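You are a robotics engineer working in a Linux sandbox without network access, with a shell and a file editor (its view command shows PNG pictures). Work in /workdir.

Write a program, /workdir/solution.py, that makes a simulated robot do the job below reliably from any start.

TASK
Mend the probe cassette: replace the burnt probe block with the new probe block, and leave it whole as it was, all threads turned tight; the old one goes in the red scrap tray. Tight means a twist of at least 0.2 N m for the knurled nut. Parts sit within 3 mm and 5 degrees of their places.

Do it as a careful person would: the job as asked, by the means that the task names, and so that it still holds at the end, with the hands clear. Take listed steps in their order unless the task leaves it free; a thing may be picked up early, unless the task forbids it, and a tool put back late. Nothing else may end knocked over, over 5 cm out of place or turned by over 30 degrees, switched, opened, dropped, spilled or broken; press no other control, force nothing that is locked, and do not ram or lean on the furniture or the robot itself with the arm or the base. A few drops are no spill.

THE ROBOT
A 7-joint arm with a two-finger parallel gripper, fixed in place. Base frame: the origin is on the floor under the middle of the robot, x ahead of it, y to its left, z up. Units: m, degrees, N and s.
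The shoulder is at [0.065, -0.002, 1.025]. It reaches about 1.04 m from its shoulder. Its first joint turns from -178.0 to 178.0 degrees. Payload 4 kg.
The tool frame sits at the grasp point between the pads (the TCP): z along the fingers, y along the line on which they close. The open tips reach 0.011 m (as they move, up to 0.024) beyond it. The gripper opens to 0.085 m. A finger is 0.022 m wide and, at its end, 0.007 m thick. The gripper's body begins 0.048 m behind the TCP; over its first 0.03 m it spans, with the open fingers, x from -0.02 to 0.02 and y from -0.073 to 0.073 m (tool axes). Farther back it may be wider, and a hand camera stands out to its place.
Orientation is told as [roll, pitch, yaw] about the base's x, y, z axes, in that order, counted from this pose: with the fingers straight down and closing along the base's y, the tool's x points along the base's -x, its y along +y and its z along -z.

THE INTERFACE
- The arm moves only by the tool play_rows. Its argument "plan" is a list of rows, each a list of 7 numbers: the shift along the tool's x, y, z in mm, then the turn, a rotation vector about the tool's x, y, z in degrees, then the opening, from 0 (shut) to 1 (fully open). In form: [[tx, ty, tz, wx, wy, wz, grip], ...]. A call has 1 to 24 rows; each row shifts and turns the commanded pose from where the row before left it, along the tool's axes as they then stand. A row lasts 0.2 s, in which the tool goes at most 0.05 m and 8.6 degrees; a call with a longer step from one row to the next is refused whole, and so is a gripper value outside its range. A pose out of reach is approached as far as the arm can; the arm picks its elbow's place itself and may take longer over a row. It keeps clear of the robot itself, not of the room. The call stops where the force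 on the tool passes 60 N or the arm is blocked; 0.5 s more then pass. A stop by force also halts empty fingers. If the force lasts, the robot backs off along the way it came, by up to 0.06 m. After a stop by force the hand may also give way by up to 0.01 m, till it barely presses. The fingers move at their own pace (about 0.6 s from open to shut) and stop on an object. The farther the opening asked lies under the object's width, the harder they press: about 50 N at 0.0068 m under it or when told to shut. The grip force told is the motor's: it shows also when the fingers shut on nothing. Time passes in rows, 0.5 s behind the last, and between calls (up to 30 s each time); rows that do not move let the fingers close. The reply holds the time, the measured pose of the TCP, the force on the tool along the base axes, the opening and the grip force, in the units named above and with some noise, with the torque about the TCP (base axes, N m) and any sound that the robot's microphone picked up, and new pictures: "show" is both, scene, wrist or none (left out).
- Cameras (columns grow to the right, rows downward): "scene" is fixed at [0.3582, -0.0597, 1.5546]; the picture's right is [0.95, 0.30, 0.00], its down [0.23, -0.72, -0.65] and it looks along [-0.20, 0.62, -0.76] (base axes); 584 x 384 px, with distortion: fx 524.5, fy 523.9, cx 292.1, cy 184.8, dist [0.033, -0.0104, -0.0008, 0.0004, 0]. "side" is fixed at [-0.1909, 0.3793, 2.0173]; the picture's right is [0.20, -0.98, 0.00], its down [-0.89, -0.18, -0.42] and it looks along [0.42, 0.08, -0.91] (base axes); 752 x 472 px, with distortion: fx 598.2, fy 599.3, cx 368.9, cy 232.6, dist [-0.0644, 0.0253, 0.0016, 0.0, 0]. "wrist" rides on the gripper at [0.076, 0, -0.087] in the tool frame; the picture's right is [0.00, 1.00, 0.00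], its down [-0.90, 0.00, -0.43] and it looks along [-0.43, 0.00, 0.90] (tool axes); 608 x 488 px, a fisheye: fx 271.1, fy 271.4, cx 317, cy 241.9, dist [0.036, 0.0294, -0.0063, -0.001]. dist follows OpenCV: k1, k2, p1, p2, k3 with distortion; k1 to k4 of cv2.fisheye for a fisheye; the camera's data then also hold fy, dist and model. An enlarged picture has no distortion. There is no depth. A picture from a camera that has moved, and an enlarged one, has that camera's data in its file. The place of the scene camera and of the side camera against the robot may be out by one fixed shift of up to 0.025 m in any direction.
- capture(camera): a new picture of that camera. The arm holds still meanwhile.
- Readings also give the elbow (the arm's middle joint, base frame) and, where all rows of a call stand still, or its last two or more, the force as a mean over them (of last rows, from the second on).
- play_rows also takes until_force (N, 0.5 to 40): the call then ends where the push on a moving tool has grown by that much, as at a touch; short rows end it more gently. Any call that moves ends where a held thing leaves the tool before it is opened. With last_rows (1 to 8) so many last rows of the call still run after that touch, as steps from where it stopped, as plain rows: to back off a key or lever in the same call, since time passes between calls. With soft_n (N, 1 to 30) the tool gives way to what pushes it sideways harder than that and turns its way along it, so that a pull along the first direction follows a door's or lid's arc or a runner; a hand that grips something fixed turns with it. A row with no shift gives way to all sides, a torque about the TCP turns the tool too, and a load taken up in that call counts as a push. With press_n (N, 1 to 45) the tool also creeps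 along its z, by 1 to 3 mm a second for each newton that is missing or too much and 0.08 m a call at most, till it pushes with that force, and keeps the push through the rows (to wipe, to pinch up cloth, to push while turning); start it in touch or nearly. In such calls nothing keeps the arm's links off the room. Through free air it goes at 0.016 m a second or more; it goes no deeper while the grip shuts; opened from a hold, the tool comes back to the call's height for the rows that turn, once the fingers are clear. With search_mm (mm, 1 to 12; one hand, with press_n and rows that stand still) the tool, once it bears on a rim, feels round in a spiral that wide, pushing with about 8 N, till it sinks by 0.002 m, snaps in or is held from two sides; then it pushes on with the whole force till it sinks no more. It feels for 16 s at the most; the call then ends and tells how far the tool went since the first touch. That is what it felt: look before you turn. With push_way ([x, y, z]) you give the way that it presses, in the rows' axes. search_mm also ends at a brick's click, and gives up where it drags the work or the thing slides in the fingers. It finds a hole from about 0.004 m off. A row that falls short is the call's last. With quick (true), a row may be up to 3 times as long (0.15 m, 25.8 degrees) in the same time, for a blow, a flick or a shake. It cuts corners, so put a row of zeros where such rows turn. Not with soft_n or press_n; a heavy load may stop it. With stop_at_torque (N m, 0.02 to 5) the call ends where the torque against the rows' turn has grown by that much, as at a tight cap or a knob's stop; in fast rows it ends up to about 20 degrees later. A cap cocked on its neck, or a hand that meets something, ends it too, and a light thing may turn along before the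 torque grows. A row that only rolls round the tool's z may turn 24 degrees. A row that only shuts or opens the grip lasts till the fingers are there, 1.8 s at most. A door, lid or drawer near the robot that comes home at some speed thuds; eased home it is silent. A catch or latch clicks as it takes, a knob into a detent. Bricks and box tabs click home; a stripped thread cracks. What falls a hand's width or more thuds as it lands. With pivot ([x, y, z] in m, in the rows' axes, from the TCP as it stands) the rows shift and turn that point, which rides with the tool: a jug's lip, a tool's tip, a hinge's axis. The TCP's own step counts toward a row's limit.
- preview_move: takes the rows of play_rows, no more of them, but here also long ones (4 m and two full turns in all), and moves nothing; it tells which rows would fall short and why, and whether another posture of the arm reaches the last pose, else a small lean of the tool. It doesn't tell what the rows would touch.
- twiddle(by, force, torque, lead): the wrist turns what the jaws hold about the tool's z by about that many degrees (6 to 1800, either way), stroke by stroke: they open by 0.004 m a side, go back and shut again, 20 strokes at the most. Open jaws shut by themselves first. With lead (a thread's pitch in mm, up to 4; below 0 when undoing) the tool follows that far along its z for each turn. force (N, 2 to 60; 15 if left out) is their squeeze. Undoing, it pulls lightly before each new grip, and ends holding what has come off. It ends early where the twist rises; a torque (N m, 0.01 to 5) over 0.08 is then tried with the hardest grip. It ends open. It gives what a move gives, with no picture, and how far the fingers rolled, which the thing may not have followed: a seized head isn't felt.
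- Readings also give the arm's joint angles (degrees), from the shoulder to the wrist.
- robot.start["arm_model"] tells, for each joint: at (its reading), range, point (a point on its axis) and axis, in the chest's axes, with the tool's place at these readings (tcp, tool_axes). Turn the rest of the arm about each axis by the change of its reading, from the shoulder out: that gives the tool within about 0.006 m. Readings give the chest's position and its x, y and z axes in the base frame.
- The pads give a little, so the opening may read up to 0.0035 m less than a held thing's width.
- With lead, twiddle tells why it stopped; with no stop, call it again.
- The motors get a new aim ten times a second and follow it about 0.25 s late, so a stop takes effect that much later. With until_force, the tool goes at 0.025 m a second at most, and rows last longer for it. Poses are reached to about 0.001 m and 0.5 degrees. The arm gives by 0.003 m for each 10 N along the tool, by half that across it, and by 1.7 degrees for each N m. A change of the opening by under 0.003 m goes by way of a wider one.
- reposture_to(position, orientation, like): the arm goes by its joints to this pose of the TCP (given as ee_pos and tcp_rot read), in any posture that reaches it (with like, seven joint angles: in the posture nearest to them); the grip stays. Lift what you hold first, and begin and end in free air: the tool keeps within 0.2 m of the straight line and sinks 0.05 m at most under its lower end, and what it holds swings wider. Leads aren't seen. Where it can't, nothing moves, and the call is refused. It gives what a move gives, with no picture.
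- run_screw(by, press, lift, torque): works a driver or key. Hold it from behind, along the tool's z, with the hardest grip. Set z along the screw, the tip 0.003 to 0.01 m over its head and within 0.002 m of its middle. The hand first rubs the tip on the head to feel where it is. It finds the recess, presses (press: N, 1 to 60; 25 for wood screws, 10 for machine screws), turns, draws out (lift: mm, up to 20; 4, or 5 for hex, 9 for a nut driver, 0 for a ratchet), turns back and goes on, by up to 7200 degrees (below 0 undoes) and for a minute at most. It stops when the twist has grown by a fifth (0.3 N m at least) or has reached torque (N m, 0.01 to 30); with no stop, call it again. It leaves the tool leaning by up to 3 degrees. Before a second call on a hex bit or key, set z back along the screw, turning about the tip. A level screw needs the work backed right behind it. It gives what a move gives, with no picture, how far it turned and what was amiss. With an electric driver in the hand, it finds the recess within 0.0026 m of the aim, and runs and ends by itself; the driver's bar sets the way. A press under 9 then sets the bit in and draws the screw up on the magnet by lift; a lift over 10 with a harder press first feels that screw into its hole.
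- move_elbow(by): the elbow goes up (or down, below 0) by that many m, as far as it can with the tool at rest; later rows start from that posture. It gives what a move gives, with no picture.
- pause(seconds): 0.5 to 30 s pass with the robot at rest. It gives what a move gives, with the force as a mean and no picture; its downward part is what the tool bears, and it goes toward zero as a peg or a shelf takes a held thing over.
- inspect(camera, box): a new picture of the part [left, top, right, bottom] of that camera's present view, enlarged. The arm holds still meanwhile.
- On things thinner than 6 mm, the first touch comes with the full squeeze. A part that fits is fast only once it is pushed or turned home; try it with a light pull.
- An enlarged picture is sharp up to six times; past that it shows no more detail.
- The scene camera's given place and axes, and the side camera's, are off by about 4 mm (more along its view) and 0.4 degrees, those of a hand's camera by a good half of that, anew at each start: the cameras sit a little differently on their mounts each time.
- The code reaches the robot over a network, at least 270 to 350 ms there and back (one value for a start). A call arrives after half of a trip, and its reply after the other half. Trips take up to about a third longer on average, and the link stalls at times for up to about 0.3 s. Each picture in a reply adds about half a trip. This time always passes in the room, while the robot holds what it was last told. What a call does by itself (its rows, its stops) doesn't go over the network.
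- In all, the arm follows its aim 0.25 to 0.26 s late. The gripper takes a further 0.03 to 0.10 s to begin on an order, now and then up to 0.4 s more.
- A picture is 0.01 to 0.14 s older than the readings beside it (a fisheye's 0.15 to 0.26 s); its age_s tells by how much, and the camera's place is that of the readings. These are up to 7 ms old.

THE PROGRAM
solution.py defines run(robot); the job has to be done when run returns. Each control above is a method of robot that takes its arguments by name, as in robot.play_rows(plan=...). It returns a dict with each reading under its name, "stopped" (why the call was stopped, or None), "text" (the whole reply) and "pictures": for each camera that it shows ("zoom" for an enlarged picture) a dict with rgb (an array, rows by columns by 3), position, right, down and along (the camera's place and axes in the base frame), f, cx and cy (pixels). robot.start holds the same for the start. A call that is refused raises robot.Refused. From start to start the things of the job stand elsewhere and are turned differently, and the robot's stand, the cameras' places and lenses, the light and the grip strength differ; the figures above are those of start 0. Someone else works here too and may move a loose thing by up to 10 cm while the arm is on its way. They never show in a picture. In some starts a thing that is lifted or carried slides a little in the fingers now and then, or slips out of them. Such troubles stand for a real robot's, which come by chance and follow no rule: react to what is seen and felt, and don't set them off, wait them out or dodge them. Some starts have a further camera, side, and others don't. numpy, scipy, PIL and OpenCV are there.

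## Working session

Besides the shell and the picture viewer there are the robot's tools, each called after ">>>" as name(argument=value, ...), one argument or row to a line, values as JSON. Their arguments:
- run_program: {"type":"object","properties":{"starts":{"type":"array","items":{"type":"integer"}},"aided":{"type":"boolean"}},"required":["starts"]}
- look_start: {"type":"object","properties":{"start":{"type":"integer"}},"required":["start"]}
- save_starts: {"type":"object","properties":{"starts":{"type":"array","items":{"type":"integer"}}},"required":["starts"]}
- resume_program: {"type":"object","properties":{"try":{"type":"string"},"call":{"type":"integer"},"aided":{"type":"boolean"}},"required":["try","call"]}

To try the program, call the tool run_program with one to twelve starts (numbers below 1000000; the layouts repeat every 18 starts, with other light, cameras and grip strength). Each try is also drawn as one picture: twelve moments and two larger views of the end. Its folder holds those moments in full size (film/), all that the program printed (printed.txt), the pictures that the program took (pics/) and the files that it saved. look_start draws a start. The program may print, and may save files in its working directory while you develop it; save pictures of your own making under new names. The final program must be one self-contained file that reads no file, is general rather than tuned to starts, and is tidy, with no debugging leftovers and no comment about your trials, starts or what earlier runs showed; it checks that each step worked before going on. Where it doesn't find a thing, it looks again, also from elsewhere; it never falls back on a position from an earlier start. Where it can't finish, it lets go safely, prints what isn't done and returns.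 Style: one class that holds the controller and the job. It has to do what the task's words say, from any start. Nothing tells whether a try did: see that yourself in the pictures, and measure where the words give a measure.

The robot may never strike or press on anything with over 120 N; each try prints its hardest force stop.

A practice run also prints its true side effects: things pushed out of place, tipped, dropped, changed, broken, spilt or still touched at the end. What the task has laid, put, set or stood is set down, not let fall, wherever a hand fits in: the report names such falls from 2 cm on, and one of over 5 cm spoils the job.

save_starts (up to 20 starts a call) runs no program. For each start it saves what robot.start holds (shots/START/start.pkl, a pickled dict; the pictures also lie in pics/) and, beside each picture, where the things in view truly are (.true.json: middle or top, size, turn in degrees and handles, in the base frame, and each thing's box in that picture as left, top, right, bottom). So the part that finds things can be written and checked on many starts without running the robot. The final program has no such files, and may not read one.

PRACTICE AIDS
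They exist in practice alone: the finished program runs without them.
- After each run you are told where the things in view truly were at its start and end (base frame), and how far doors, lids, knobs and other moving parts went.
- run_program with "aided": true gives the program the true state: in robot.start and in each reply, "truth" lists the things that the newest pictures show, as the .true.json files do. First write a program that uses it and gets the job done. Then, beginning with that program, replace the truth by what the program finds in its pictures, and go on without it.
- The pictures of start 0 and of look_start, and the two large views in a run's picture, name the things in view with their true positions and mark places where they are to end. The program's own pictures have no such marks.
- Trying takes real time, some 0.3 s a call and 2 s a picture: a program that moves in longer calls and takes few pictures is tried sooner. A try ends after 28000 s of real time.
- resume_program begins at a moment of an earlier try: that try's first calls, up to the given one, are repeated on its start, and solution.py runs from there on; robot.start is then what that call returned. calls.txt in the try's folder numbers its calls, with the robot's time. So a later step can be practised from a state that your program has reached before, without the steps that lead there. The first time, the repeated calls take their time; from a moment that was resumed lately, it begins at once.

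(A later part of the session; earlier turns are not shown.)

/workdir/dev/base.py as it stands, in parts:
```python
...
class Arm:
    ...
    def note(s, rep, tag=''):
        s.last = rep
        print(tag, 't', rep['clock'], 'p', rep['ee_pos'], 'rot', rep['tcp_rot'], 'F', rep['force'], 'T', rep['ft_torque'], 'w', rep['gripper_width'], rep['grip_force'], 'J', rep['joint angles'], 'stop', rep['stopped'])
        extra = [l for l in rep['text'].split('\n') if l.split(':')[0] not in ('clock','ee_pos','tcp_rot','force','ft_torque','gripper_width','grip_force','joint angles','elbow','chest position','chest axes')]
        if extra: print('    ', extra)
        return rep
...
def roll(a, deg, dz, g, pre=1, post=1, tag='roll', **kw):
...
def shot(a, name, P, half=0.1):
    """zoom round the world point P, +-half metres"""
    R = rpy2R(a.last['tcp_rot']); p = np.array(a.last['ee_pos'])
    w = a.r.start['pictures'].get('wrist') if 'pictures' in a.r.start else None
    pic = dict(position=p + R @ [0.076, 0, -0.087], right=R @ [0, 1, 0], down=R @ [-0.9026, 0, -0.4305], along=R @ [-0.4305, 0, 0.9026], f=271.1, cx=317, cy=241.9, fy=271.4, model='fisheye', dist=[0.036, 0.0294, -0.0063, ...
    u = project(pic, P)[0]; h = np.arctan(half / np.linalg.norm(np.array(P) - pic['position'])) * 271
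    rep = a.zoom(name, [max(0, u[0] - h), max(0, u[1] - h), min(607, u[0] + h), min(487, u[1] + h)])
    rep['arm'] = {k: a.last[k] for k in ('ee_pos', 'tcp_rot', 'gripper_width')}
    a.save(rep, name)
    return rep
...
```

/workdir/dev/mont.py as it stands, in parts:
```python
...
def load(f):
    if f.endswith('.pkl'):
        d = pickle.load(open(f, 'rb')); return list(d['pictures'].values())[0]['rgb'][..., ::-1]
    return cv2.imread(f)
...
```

View /tmp/a.png

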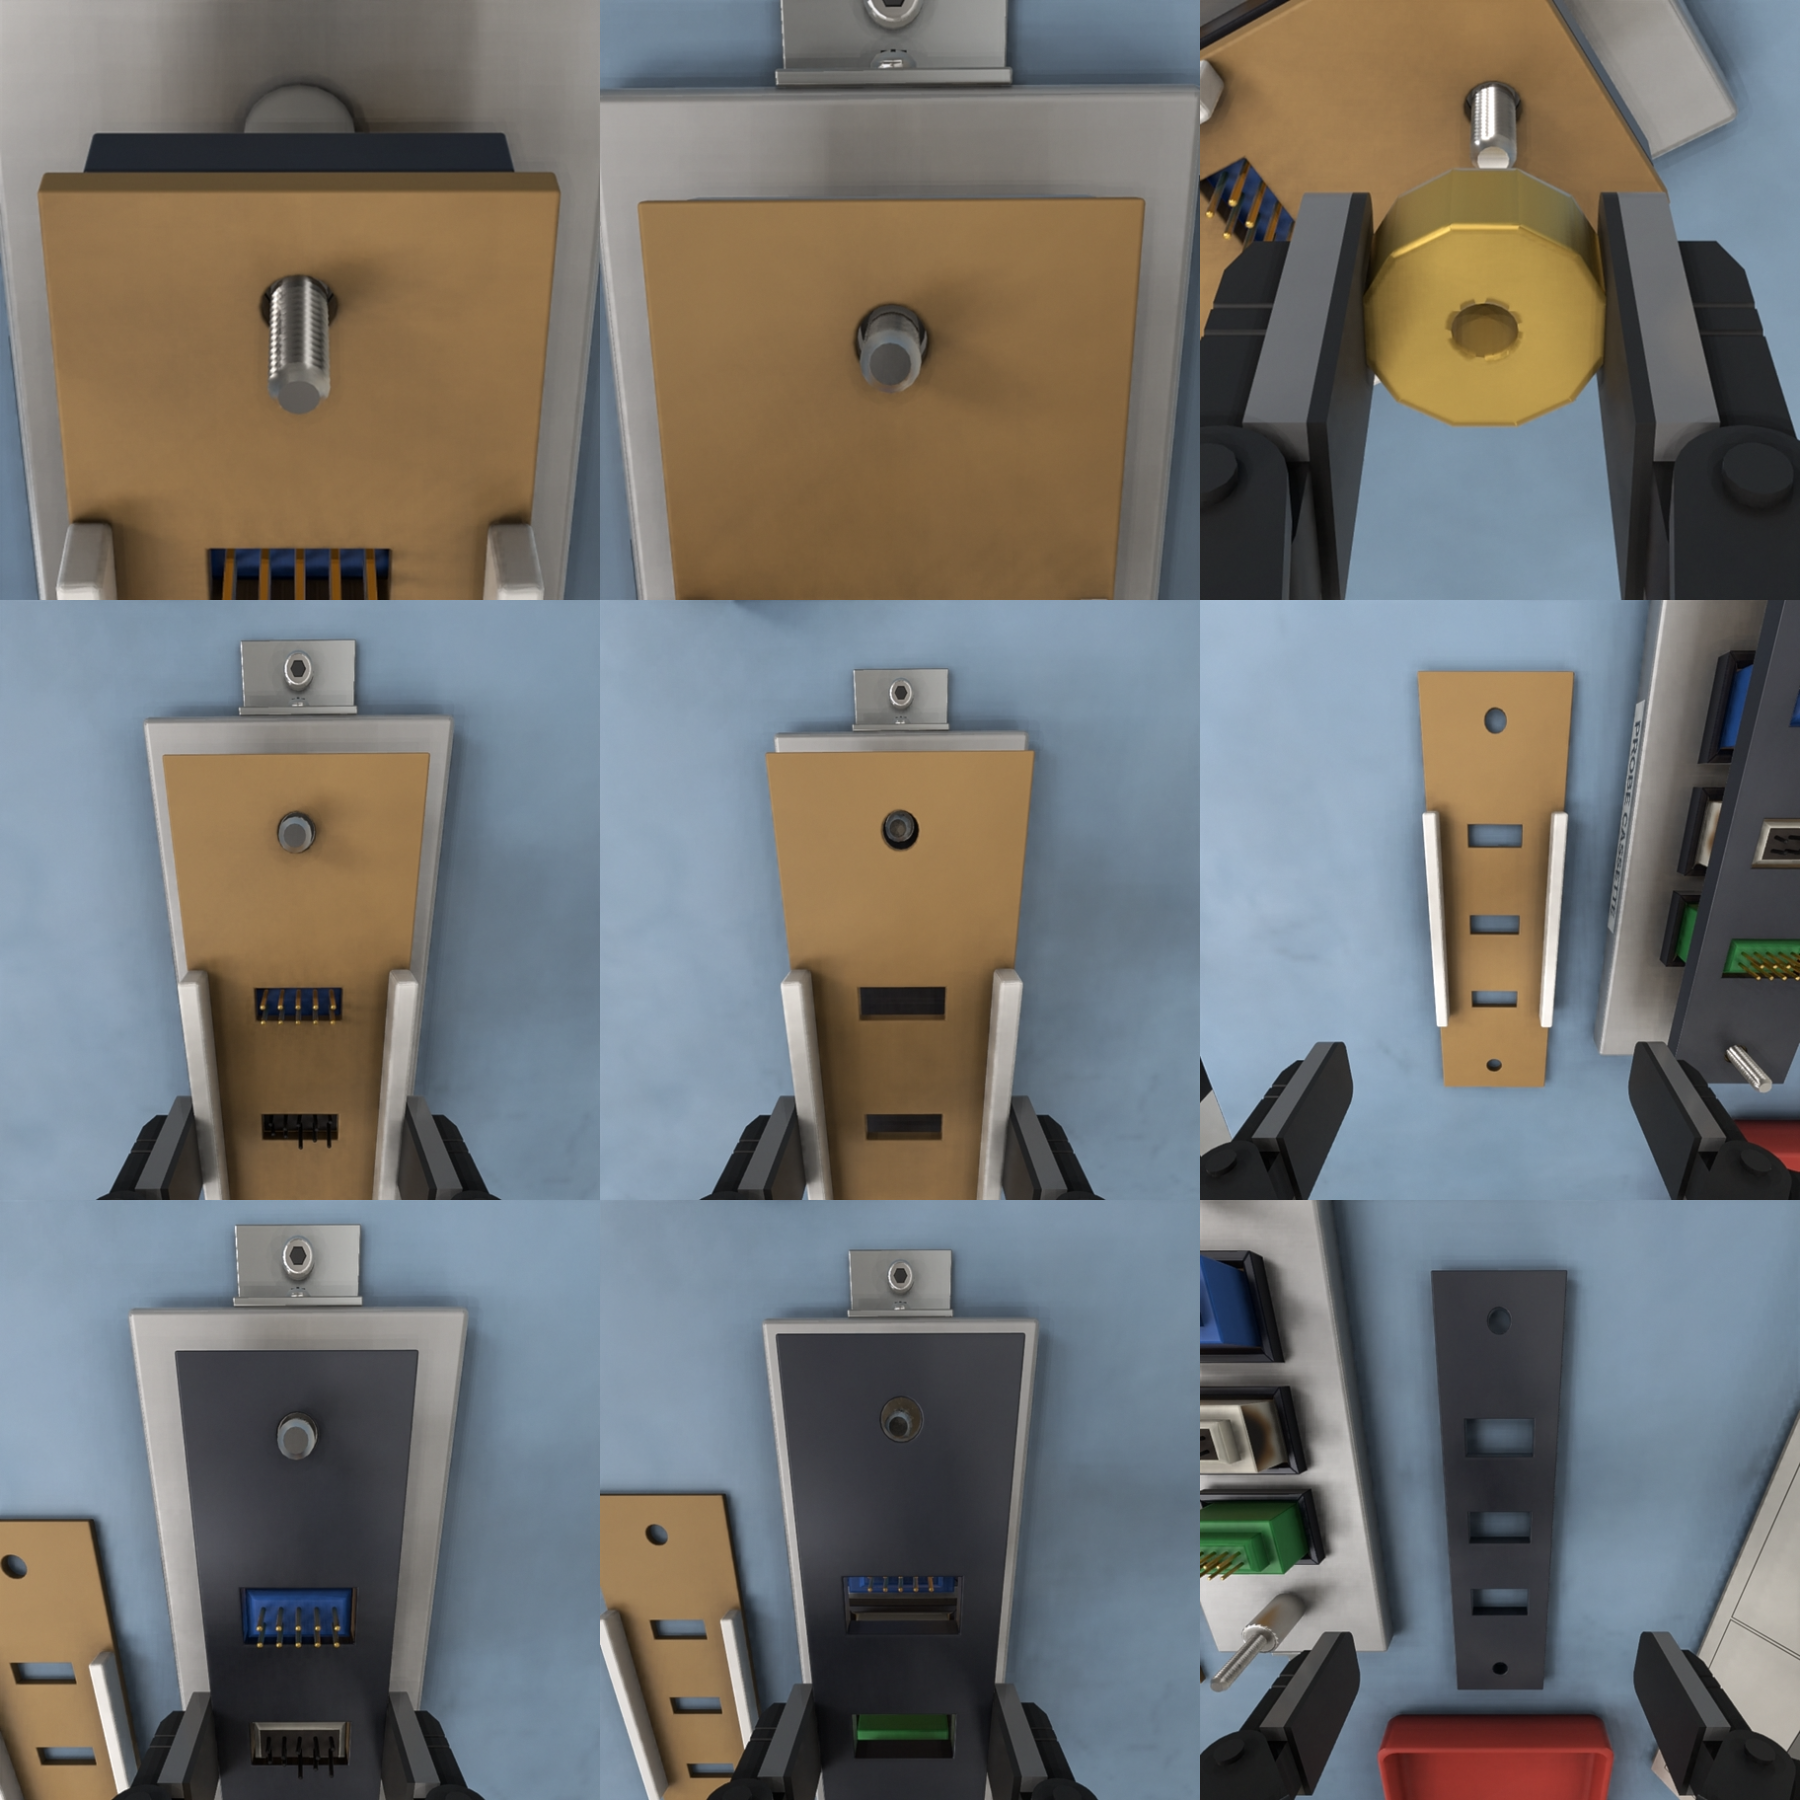

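View /tmp/b.png

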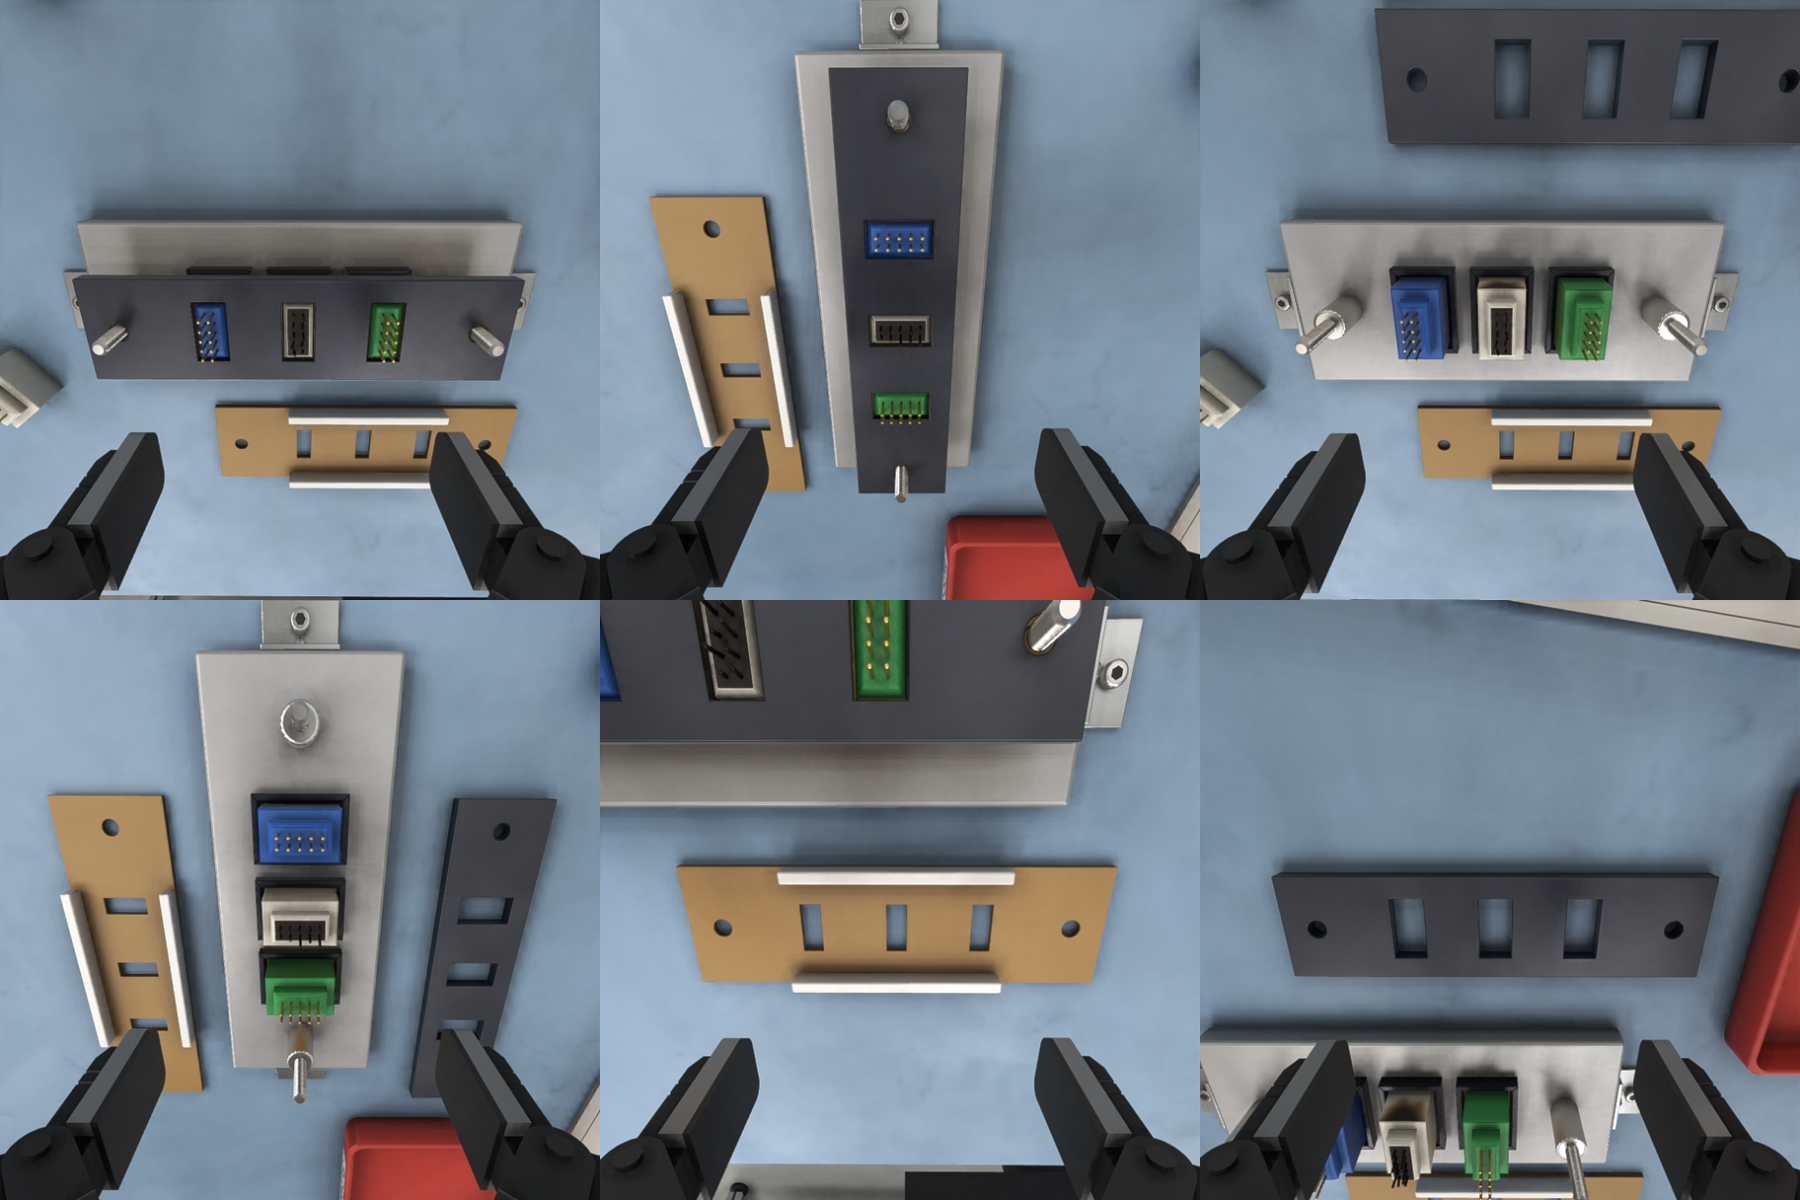

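```bash
cd /workdir; cat > dev/geo.py <<'EOF'
import itertools
from types import SimpleNamespace as Record

import cv2
import numpy as np
from scipy.optimize import least_squares
from scipy.spatial.transform import Rotation

MM = 0.001
UP = np.array([0.0, 0.0, 1.0])


# ---------------------------------------------------------------- poses

def pose(shift=(0, 0, 0), turn=(0, 0, 0)):
    """A 4 x 4 pose from a shift (m) and a rotation vector (degrees)."""
    T = np.eye(4)
    T[:3, :3] = Rotation.from_rotvec(np.radians(turn)).as_matrix()
    T[:3, 3] = shift
    return T


def flat(place, yaw):
    """A level pose at this place, turned by yaw degrees."""
    return pose(place, (0, 0, yaw))


def inverse(T):
    out = np.eye(4)
    out[:3, :3] = T[:3, :3].T
    out[:3, 3] = -T[:3, :3].T @ T[:3, 3]
    return out


def apply(T, points):
    return np.asarray(points, float) @ T[:3, :3].T + T[:3, 3]


def turn_of(T):
    return np.degrees(Rotation.from_matrix(T[:3, :3]).as_rotvec())


def yaw_of(T):
    return float(np.degrees(np.arctan2(T[1, 0], T[0, 0])))


def tilt_of(T):
    return float(np.degrees(np.arccos(np.clip(T[2, 2], -1, 1))))


def wrap(angle, period=360.0):
    return (angle + period / 2) % period - period / 2


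# ---------------------------------------------------------------- shapes

def rectangle(length, width, x=0.0, y=0.0):
    return np.array([[1, -1], [1, 1], [-1, 1], [-1, -1]]) * [length / 2, width / 2] + [x, y]


def polygon(diameter, sides, x=0.0, y=0.0):
    angles = (np.arange(sides) + 0.5) * 2 * np.pi / sides
    return np.stack([np.cos(angles), np.sin(angles)], 1) * diameter / 2 + [x, y]


def walls(outline):
    along = np.roll(outline, -1, 0) - outline
    normals = np.stack([along[:, 1], -along[:, 0], 0 * along[:, 0]], 1)
    normals /= np.linalg.norm(normals, axis=1, keepdims=True)
    return normals, np.sum(normals[:, :2] * outline, 1)


def prism(outline, low, high, holes=(), edges=True):
    """An upright convex prism with through holes, given in mm."""
    outline, holes = outline * MM, [hole * MM for hole in holes]
    low, high = low * MM, high * MM
    normals, offsets = walls(outline)
    lines = []
    for loop in [outline] + holes if edges else []:
        for a, b in zip(loop, np.roll(loop, -1, 0)):
            lines += [([*a, z], [*b, z]) for z in (low, high)]
            if len(loop) == 4:
                lines.append(([*a, low], [*a, high]))
    return Record(planes=(np.vstack([normals, UP, -UP]), np.r_[offsets, high, -low]),
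                  holes=[walls(hole) for hole in holes], lines=np.array(lines).reshape(-1, 2, 3),
                  corners=np.array([[*p, z] for p in outline for z in (low, high)]))


def shape(*prisms, spacing=1.5):
    """A rigid thing: its prisms, their corners, and points with tangents along their edges."""
    points, tangents = [np.zeros((0, 3))], [np.zeros((0, 3))]
    for a, b in np.concatenate([p.lines for p in prisms]):
        length = np.linalg.norm(b - a)
        count = max(1, int(length / (spacing * MM)))
        points.append(a + np.outer((np.arange(count) + 0.5) / count, b - a))
        tangents.append(np.tile((b - a) / length, (count, 1)))
    return Record(prisms=prisms, points=np.vstack(points), tangents=np.vstack(tangents),
                  corners=np.vstack([p.corners for p in prisms]))


def span(planes, starts, ways):
    """The stretch of each segment (as shares of it) that lies inside a convex body."""
    normals, offsets = planes
    rate = ways @ normals.T
    rate[np.abs(rate) < 1e-12] = 1e-12
    share = (offsets - starts @ normals.T) / rate
    return (np.where(rate < 0, share, 0).max(1).clip(0, 1),
            np.where(rate > 0, share, 1).min(1).clip(0, 1))


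def hidden(points, eye, body):
    """Which points the body hides from the eye, all in the body's frame."""
    ways = eye - points
    out = np.zeros(len(points), bool)
    for part in body.prisms:
        enter, leave = span(part.planes, points, ways)
        inside = leave - enter
        for hole in part.holes:
            a, b = span(hole, points, ways)
            inside = inside - (np.minimum(b, leave) - np.maximum(a, enter)).clip(0)
        out |= inside * np.linalg.norm(ways, axis=1) > 0.2 * MM
    return out


# ---------------------------------------------------------------- pictures

def view_of(picture):
    """A picture with its camera's pose and lens."""
    T = np.eye(4)
    axes = np.stack([picture["right"], picture["down"], picture["along"]], 1)
    T[:3, :3] = Rotation.from_matrix(axes).as_matrix()
    T[:3, 3] = picture["position"]
    f = picture["f"]
    K = np.array([[f, 0, picture["cx"]], [0, picture.get("fy", f), picture["cy"]], [0, 0, 1]])
    rgb = cv2.GaussianBlur(np.asarray(picture["rgb"], np.float32), (0, 0), 0.7)
    dist = picture.get("dist")
    return Record(rgb=rgb, told=T, T=T, K=K, dist=None if dist is None else np.array(dist, float),
                  fisheye=picture.get("model") == "fisheye", tool=None, opening=None)


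def image_of(view, points):
    """Pixels of points given in the camera's frame."""
    x, y, z = np.asarray(points, float).reshape(-1, 3).T
    k = view.dist
    if view.fisheye:
        r = np.hypot(x, y) + 1e-12
        t = np.arctan2(r, z)
        scale = t * np.polyval([k[3], k[2], k[1], k[0], 1], t * t) / r
        u, v = x * scale, y * scale
    else:
        z = np.maximum(z, 1e-3)
        u, v = x / z, y / z
        if k is not None:
            r2 = np.minimum(u * u + v * v, 1.0)
            scale = np.polyval([k[4], k[1], k[0], 1], r2)
            u, v = (u * scale + 2 * k[2] * u * v + k[3] * (r2 + 2 * u * u),
                    v * scale + 2 * k[3] * u * v + k[2] * (r2 + 2 * v * v))
    return np.stack([u, v], 1) * np.diag(view.K)[:2] + view.K[:2, 2]


def project(view, points):
    return image_of(view, apply(inverse(view.T), points))


def rays(view, pixels):
    """Directions, in the base frame, in which these pixels look."""
    pixels = np.asarray(pixels, float).reshape(-1, 1, 2)
    if view.fisheye:
        plane = cv2.fisheye.undistortPoints(pixels, view.K, view.dist)
    else:
        plane = cv2.undistortPoints(pixels, view.K, view.dist)
    return np.c_[plane.reshape(-1, 2), np.ones(len(pixels))] @ view.T[:3, :3].T


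def on_level(view, pixels, height):
    """Where the rays of these pixels meet a level plane."""
    ways = rays(view, pixels)
    return view.T[:3, 3] + ways * ((height - view.T[2, 3]) / np.minimum(ways[:, 2:], -1e-3))


def inside(view, pixels, margin=0):
    size = np.array(view.rgb.shape[1::-1])
    return np.all((pixels >= margin) & (pixels <= size - 1 - margin), -1)


def sample(image, pixels):
    pixels = pixels.astype(np.float32)
    return cv2.remap(image, pixels[..., 0], pixels[..., 1], cv2.INTER_LINEAR,
                     borderMode=cv2.BORDER_REPLICATE)


def edge_profiles(view, body, seen_as, others, reach):
    """The body's visible edge points, with the picture's contrast across each of them."""
    eye = inverse(seen_as)[:3, 3]
    points, tangents = body.points, body.tangents
    at = image_of(view, apply(seen_as, points))
    along = image_of(view, apply(seen_as, points + tangents * 0.2 * MM)) - at
    length = np.linalg.norm(along, axis=1)
    keep = inside(view, at, 3) & (length > 0.25 * np.median(length)) & ~hidden(points, eye, body)
    for other, T in others:
        relative = inverse(T) @ view.T @ seen_as
        keep &= ~hidden(apply(relative, points), apply(relative, eye), other)
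    if keep.sum() < 8:
        return None
    at, along = at[keep], along[keep] / length[keep, None]
    across = along[:, ::-1] * [1, -1]
    steps = np.arange(-reach - 1, reach + 1.01, 0.5)
    line = at[:, None] + across[:, None] * steps[:, None]
    colour = sum(sample(view.rgb, line + along[:, None] * s) for s in (-1.5, 0, 1.5)) / 3
    contrast = np.linalg.norm(colour[:, 4:] - colour[:, :-4], axis=2)
    contrast /= np.linalg.norm(colour[:, 2:-2], axis=2) + 40
    return Record(view=view, points=points[keep], at=at, across=across, steps=steps[2:-2],
                  contrast=contrast)


def fit_edges(views, body, place, spread, others=lambda view: (), widths=(6, 4, 2.5, 1.5, 1, 1)):
    """Finds the numbers x for which place(x, view), the body's pose in each camera's frame,
    lays its edges on those of the pictures. spread tells how far each number may be from zero.
    Returns x and the share of the edges that the pictures bear out."""
    spread = np.asarray(spread, float)
    x, support = np.zeros(len(spread)), 0.0
    for width in widths:
        sets = [edge_profiles(v, body, place(x, v), others(v), int(2.5 * width + 2)) for v in views]
        sets = [s for s in sets if s]
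        if not sets:
            return x, 0.0

        def offsets(y):
            return np.concatenate([np.sum((image_of(s.view, apply(place(y, s.view), s.points))
                                           - s.at) * s.across, 1) for s in sets])

        slope = np.stack([offsets(x + 0.01 * step) * 100 for step in np.diag(spread)], 1)
        steps, contrast = sets[0].steps, np.vstack([s.contrast for s in sets])
        peak = np.zeros_like(contrast, bool)
        peak[:, 1:-1] = (contrast[:, 1:-1] >= contrast[:, :-2]) & (contrast[:, 1:-1] > contrast[:, 2:])
        left, right = np.roll(contrast, 1, 1), np.roll(contrast, -1, 1)
        where = steps + 0.25 * (right - left) / np.maximum(2 * contrast - left - right, 1e-6) * peak
        strength = peak * contrast ** 2 / (contrast ** 2 + 0.06 ** 2)
        move = np.zeros(len(x))
        for _ in range(8):
            pull = strength * np.exp(-0.5 * ((where - (slope @ move)[:, None]) / width) ** 2)
            total = pull.sum(1)
            aim = (pull * where).sum(1) / (total + 1e-9)
            weight = total / (total + 0.3) / (4 * width ** 2)
            move = np.linalg.solve(slope.T @ (slope * weight[:, None]) + np.eye(len(x)),
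                                   slope.T @ (weight * aim) - x / spread)
        x = x + move * spread
        near = np.abs(where - (slope @ move)[:, None]) < 1.3
        support = float(np.mean((peak & near & (contrast > 0.03)).any(1)))
    return x, support
EOF
cat > dev/viz.py <<'EOF'
import pickle, sys
sys.path.insert(0, '/workdir/dev')
from geo import *
def loadview(f):
    d = pickle.load(open(f, 'rb')); v = view_of(list(d['pictures'].values())[0]); v.raw = list(d['pictures'].values())[0]['rgb']
    if 'arm' in d:
        T = np.eye(4); T[:3, :3] = Rotation.from_euler('xyz', d['arm']['tcp_rot'], degrees=True).as_matrix() @ np.diag([-1., 1, -1]); T[:3, 3] = d['arm']['ee_pos']
        v.tool = T; v.opening = d['arm']['gripper_width']
    return v
def overlay(v, items, others=(), k=2):
    im = cv2.resize(np.ascontiguousarray(v.raw[..., ::-1]), None, fx=k, fy=k, interpolation=cv2.INTER_CUBIC)
    for body, T in items:
        s = edge_profiles(v, body, inverse(v.T) @ T, others, 3)
        if s:
            for p in s.at: cv2.circle(im, tuple(np.round(((p + 0.5) * k - 0.5) * 16).astype(int)), 16, (255, 0, 255), -1, cv2.LINE_AA, 4)
    return im
def rectify(v, T, z, xr, yr, res=0.1, grid=5):
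    xs = np.arange(xr[0], xr[1], res); ys = np.arange(yr[0], yr[1], res)
    X, Y = np.meshgrid(xs, ys)
    P = apply(T, np.stack([X.ravel(), Y.ravel(), np.full(X.size, z)], 1) * MM)
    im = sample(np.ascontiguousarray(v.raw[..., ::-1]), project(v, P).reshape(*X.shape, 2))
    for x in range(int(np.ceil(xr[0])), int(xr[1])):
        c = int(round((x - xr[0]) / res)); im[:8 if x % grid else 16, c] = (0, 0, 255)
        if x % grid == 0: im[::6, c] = (0, 0, 255); cv2.putText(im, str(x), (c - 8, 30), 0, 0.4, (0, 0, 255))
    for y in range(int(np.ceil(yr[0])), int(yr[1])):
        c = int(round((y - yr[0]) / res)); im[c, :8 if y % grid else 16] = (0, 0, 255)
        if y % grid == 0: im[c, ::6] = (0, 0, 255); cv2.putText(im, str(y), (18, c + 4), 0, 0.4, (0, 0, 255))
    return im
def tile(ims, cols):
    H = max(i.shape[0] for i in ims); W = max(i.shape[1] for i in ims)
    ims = [np.pad(i, ((0, H - i.shape[0]), (0, W - i.shape[1]), (0, 0))) for i in ims]
    while len(ims) % cols: ims.append(np.zeros_like(ims[0]))
    return np.vstack([np.hstack(ims[i:i + cols]) for i in range(0, len(ims), cols)])
EOF
cat > dev/m1.py <<'EOF'
from viz import *
R = '/workdir/runs/007_start8/'
vs = [loadview(R + n + '.pkl') for n in ['noguide0', 'noguide1', 'ret_bench0', 'ret_bench1']]
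for i, v in enumerate(vs): v.k = i // 2
ret = shape(prism(rectangle(176, 44), 0, 8))
P = [flat([0.488, 0.26, 0.778], -90), flat([0.580, 0.22, 0.74], -90)]
def place(x, v):
    y = x[6 + 3 * v.k:]
    return inverse(v.told @ pose(x[:3], x[3:6])) @ P[v.k] @ flat([y[0], y[1], 0], y[2])
x, s = fit_edges(vs, ret, place, [.003] * 3 + [.4] * 3 + [.002, .002, 1] * 2, widths=(10, 8, 6, 4, 2.5, 1.5, 1, 1))
print(np.round(x * ([1000] * 3 + [1] * 3 + [1000, 1000, 1] * 2), 2), s)
D = pose(x[:3], x[3:6]); C = P[0] @ flat([x[6], x[7], -0.038], x[8]); pickle.dump((D, C), open('/tmp/cal.pkl', 'wb'))
for v in vs: v.T = v.told @ D; print(np.round(inverse(v.tool) @ v.told, 4)[:3].ravel())
Pb = P[1] @ flat([x[9], x[10], 0], x[11])
a = rectify(vs[3], Pb, 8, (-92, 92), (-28, 28))
v = loadview(R + 'guide_bench1.pkl'); v.T = v.told @ D
G = flat([0.399, 0.2208, 0.74], -90)
b = rectify(v, G, 4, (-92, 92), (-30, 30))
v = loadview(R + 'noret1.pkl'); v.T = v.told @ D
c = rectify(v, C, 14, (-104, 80), (-40, 40))
cv2.imwrite('/tmp/a.png', tile([a, b, c], 1))
EOF
cd dev; time python3 m1.py
```

```text
[ 0.13 -1.1  -1.36 -0.29 -0.17 -0.06 -2.01 -1.12  0.08 -2.53 -1.14  0.07] 0.9437412095639943
[-1.300e-03 -9.038e-01 -4.280e-01  7.530e-02  1.000e+00 -8.000e-04
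 -1.400e-03  2.000e-04  1.000e-03 -4.280e-01  9.038e-01 -8.760e-02]
[ 4.000e-04 -9.031e-01 -4.295e-01  7.590e-02  1.000e+00  4.000e-04
  1.000e-04  2.000e-04  1.000e-04 -4.295e-01  9.031e-01 -8.720e-02]
[-4.000e-04 -9.032e-01 -4.293e-01  7.600e-02  1.000e+00 -4.000e-04
  0.000e+00 -3.000e-04 -2.000e-04 -4.293e-01  9.032e-01 -8.750e-02]
[-1.200e-03 -9.016e-01 -4.327e-01  7.570e-02  1.000e+00 -0.000e+00
 -2.700e-03  2.000e-04  2.400e-03 -4.327e-01  9.016e-01 -8.670e-02]
real	0m1.313s
user	0m1.255s
sys	0m0.339s
```

View /tmp/a.png

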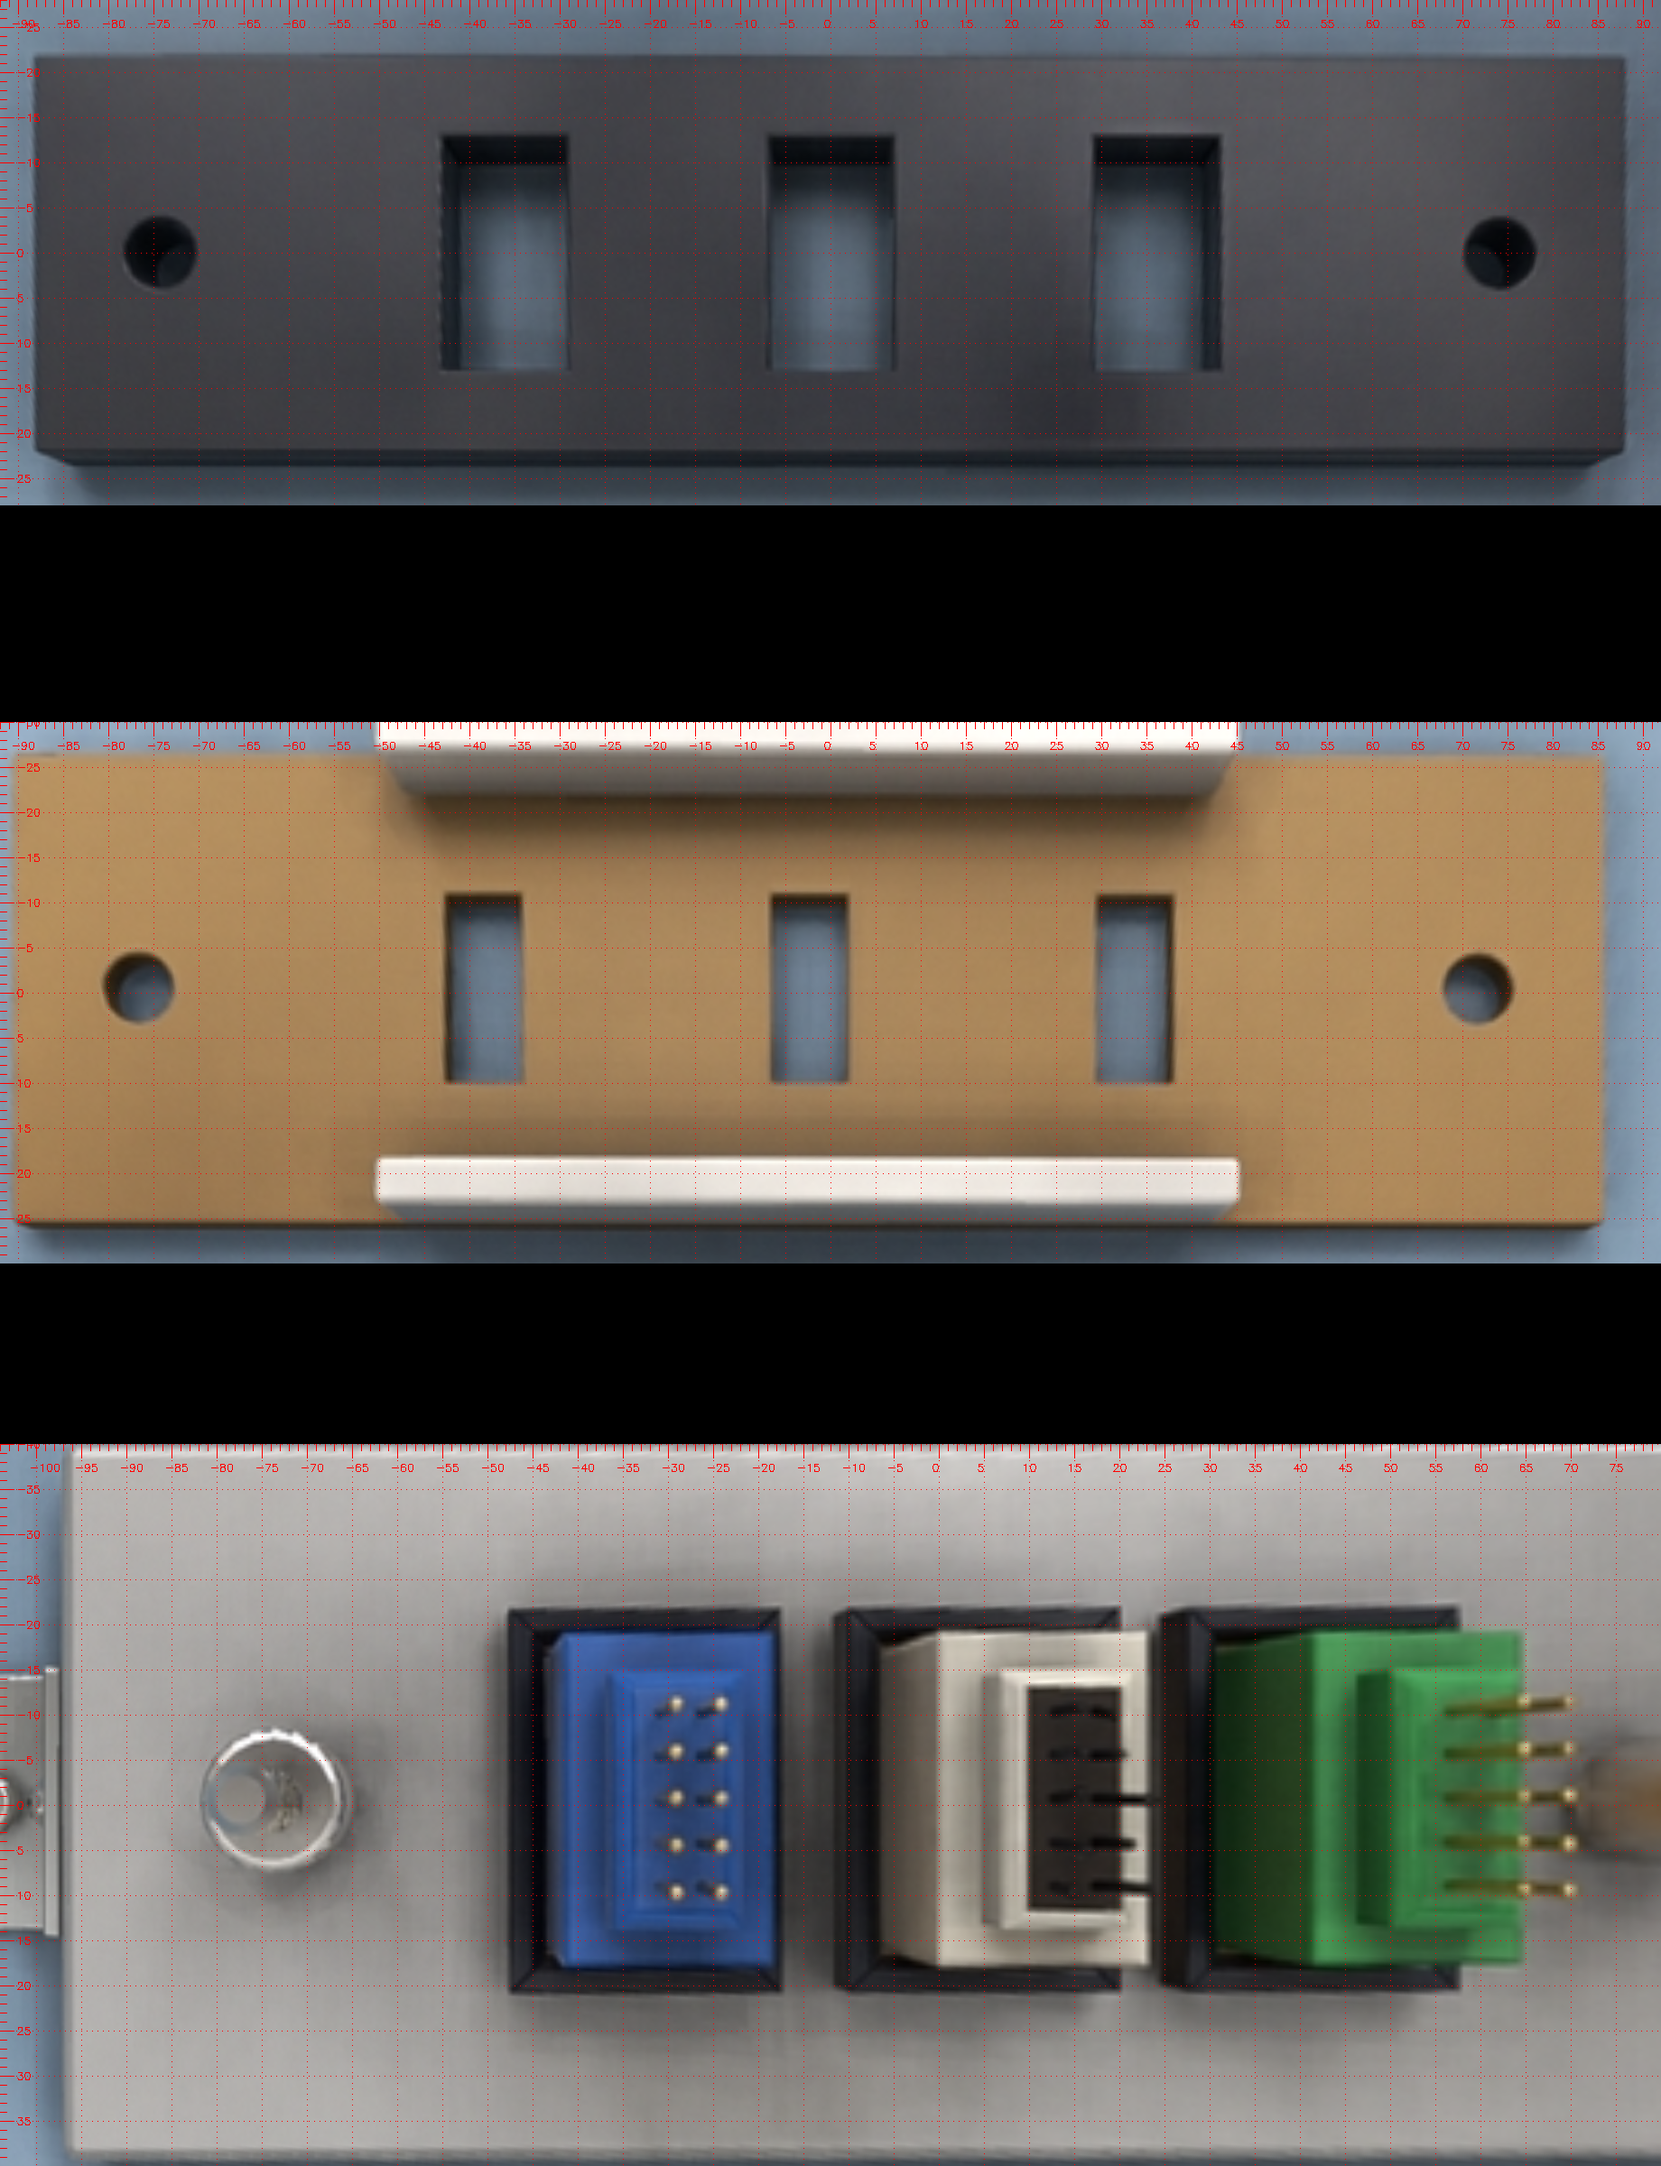

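```bash
cd /workdir/dev; cat > m2.py <<'EOF'
from viz import *
np.set_printoptions(suppress=True, linewidth=160)
R = '/workdir/runs/007_start8/'
vs = [loadview(R + n + '.pkl') for n in ['full0', 'full1', 'full2', 'full3']]
def guide(z): return [prism(rectangle(176, 52), z, z + 4, [rectangle(8.6, 21, u) for u in (-36, 0, 36)] + [polygon(8, 12, u) for u in (-74, 74)]), prism(rectangle(90, 4.5, 0, 23.75), z + 4, z + 14), prism(rectangle(90, 4.5, 0, -23.75), z + 4, z + 14)]
body = shape(*guide(46), prism(rectangle(176, 44), 38, 46), prism(rectangle(192, 78), 0, 14), *[prism(polygon(26, 12, u), 56, 68, edges=False) for u in (-74, 74)])
P = flat([0.488, 0.26, 0.74], -90)
def place(x, v):
    return inverse(v.told @ pose(x[:3], x[3:6])) @ P @ flat([x[6], x[7], 0], x[8])
x, s = fit_edges(vs, body, place, [.003] * 3 + [.4] * 3 + [.002, .002, 1], widths=(10, 8, 6, 4, 2.5, 1.5, 1, 1))
print(np.round(x * ([1000] * 3 + [1] * 3 + [1000, 1000, 1]), 2), s)
D = pose(x[:3], x[3:6]); C = P @ flat([x[6], x[7], 0], x[8]); pickle.dump((D, C), open('/tmp/cal.pkl', 'wb'))
for v in vs:
    v.T = v.told @ D
    y, s = fit_edges([v], body, lambda y, v: inverse(v.T) @ C @ pose(y[:3], y[3:]), [.003] * 3 + [1] * 3)
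    print(np.round(y * ([1000] * 3 + [1] * 3), 2), s, np.round((inverse(v.tool) @ v.told)[:3, 3] * 1000, 1))
cv2.imwrite('/tmp/a.png', tile([overlay(v, [(body, C)])[100:1100, 100:1100] for v in vs[:2]], 2))
EOF
python3 m2.py
```

```text
[ 1.17 -3.82 -1.72 -0.85  0.01 -0.03 -0.54 -0.03  0.13] 0.8111530770939791
[-0.15  1.42 -0.77  1.14  0.16 -0.04] 0.8684863523573201 [ 75.7   0.6 -87.4]
[ 0.57 -0.02  0.32  0.05 -0.65  0.03] 0.8564547206165704 [ 76.3  -0.  -87.5]
[ 0.06  0.16 -0.33  0.2  -0.05  0.08] 0.800990916597853 [ 76.2  -0.7 -87.1]
[ 1.81  0.57 -0.58  0.77 -1.83 -0.12] 0.8058435438265787 [ 75.    0.1 -87.1]
```

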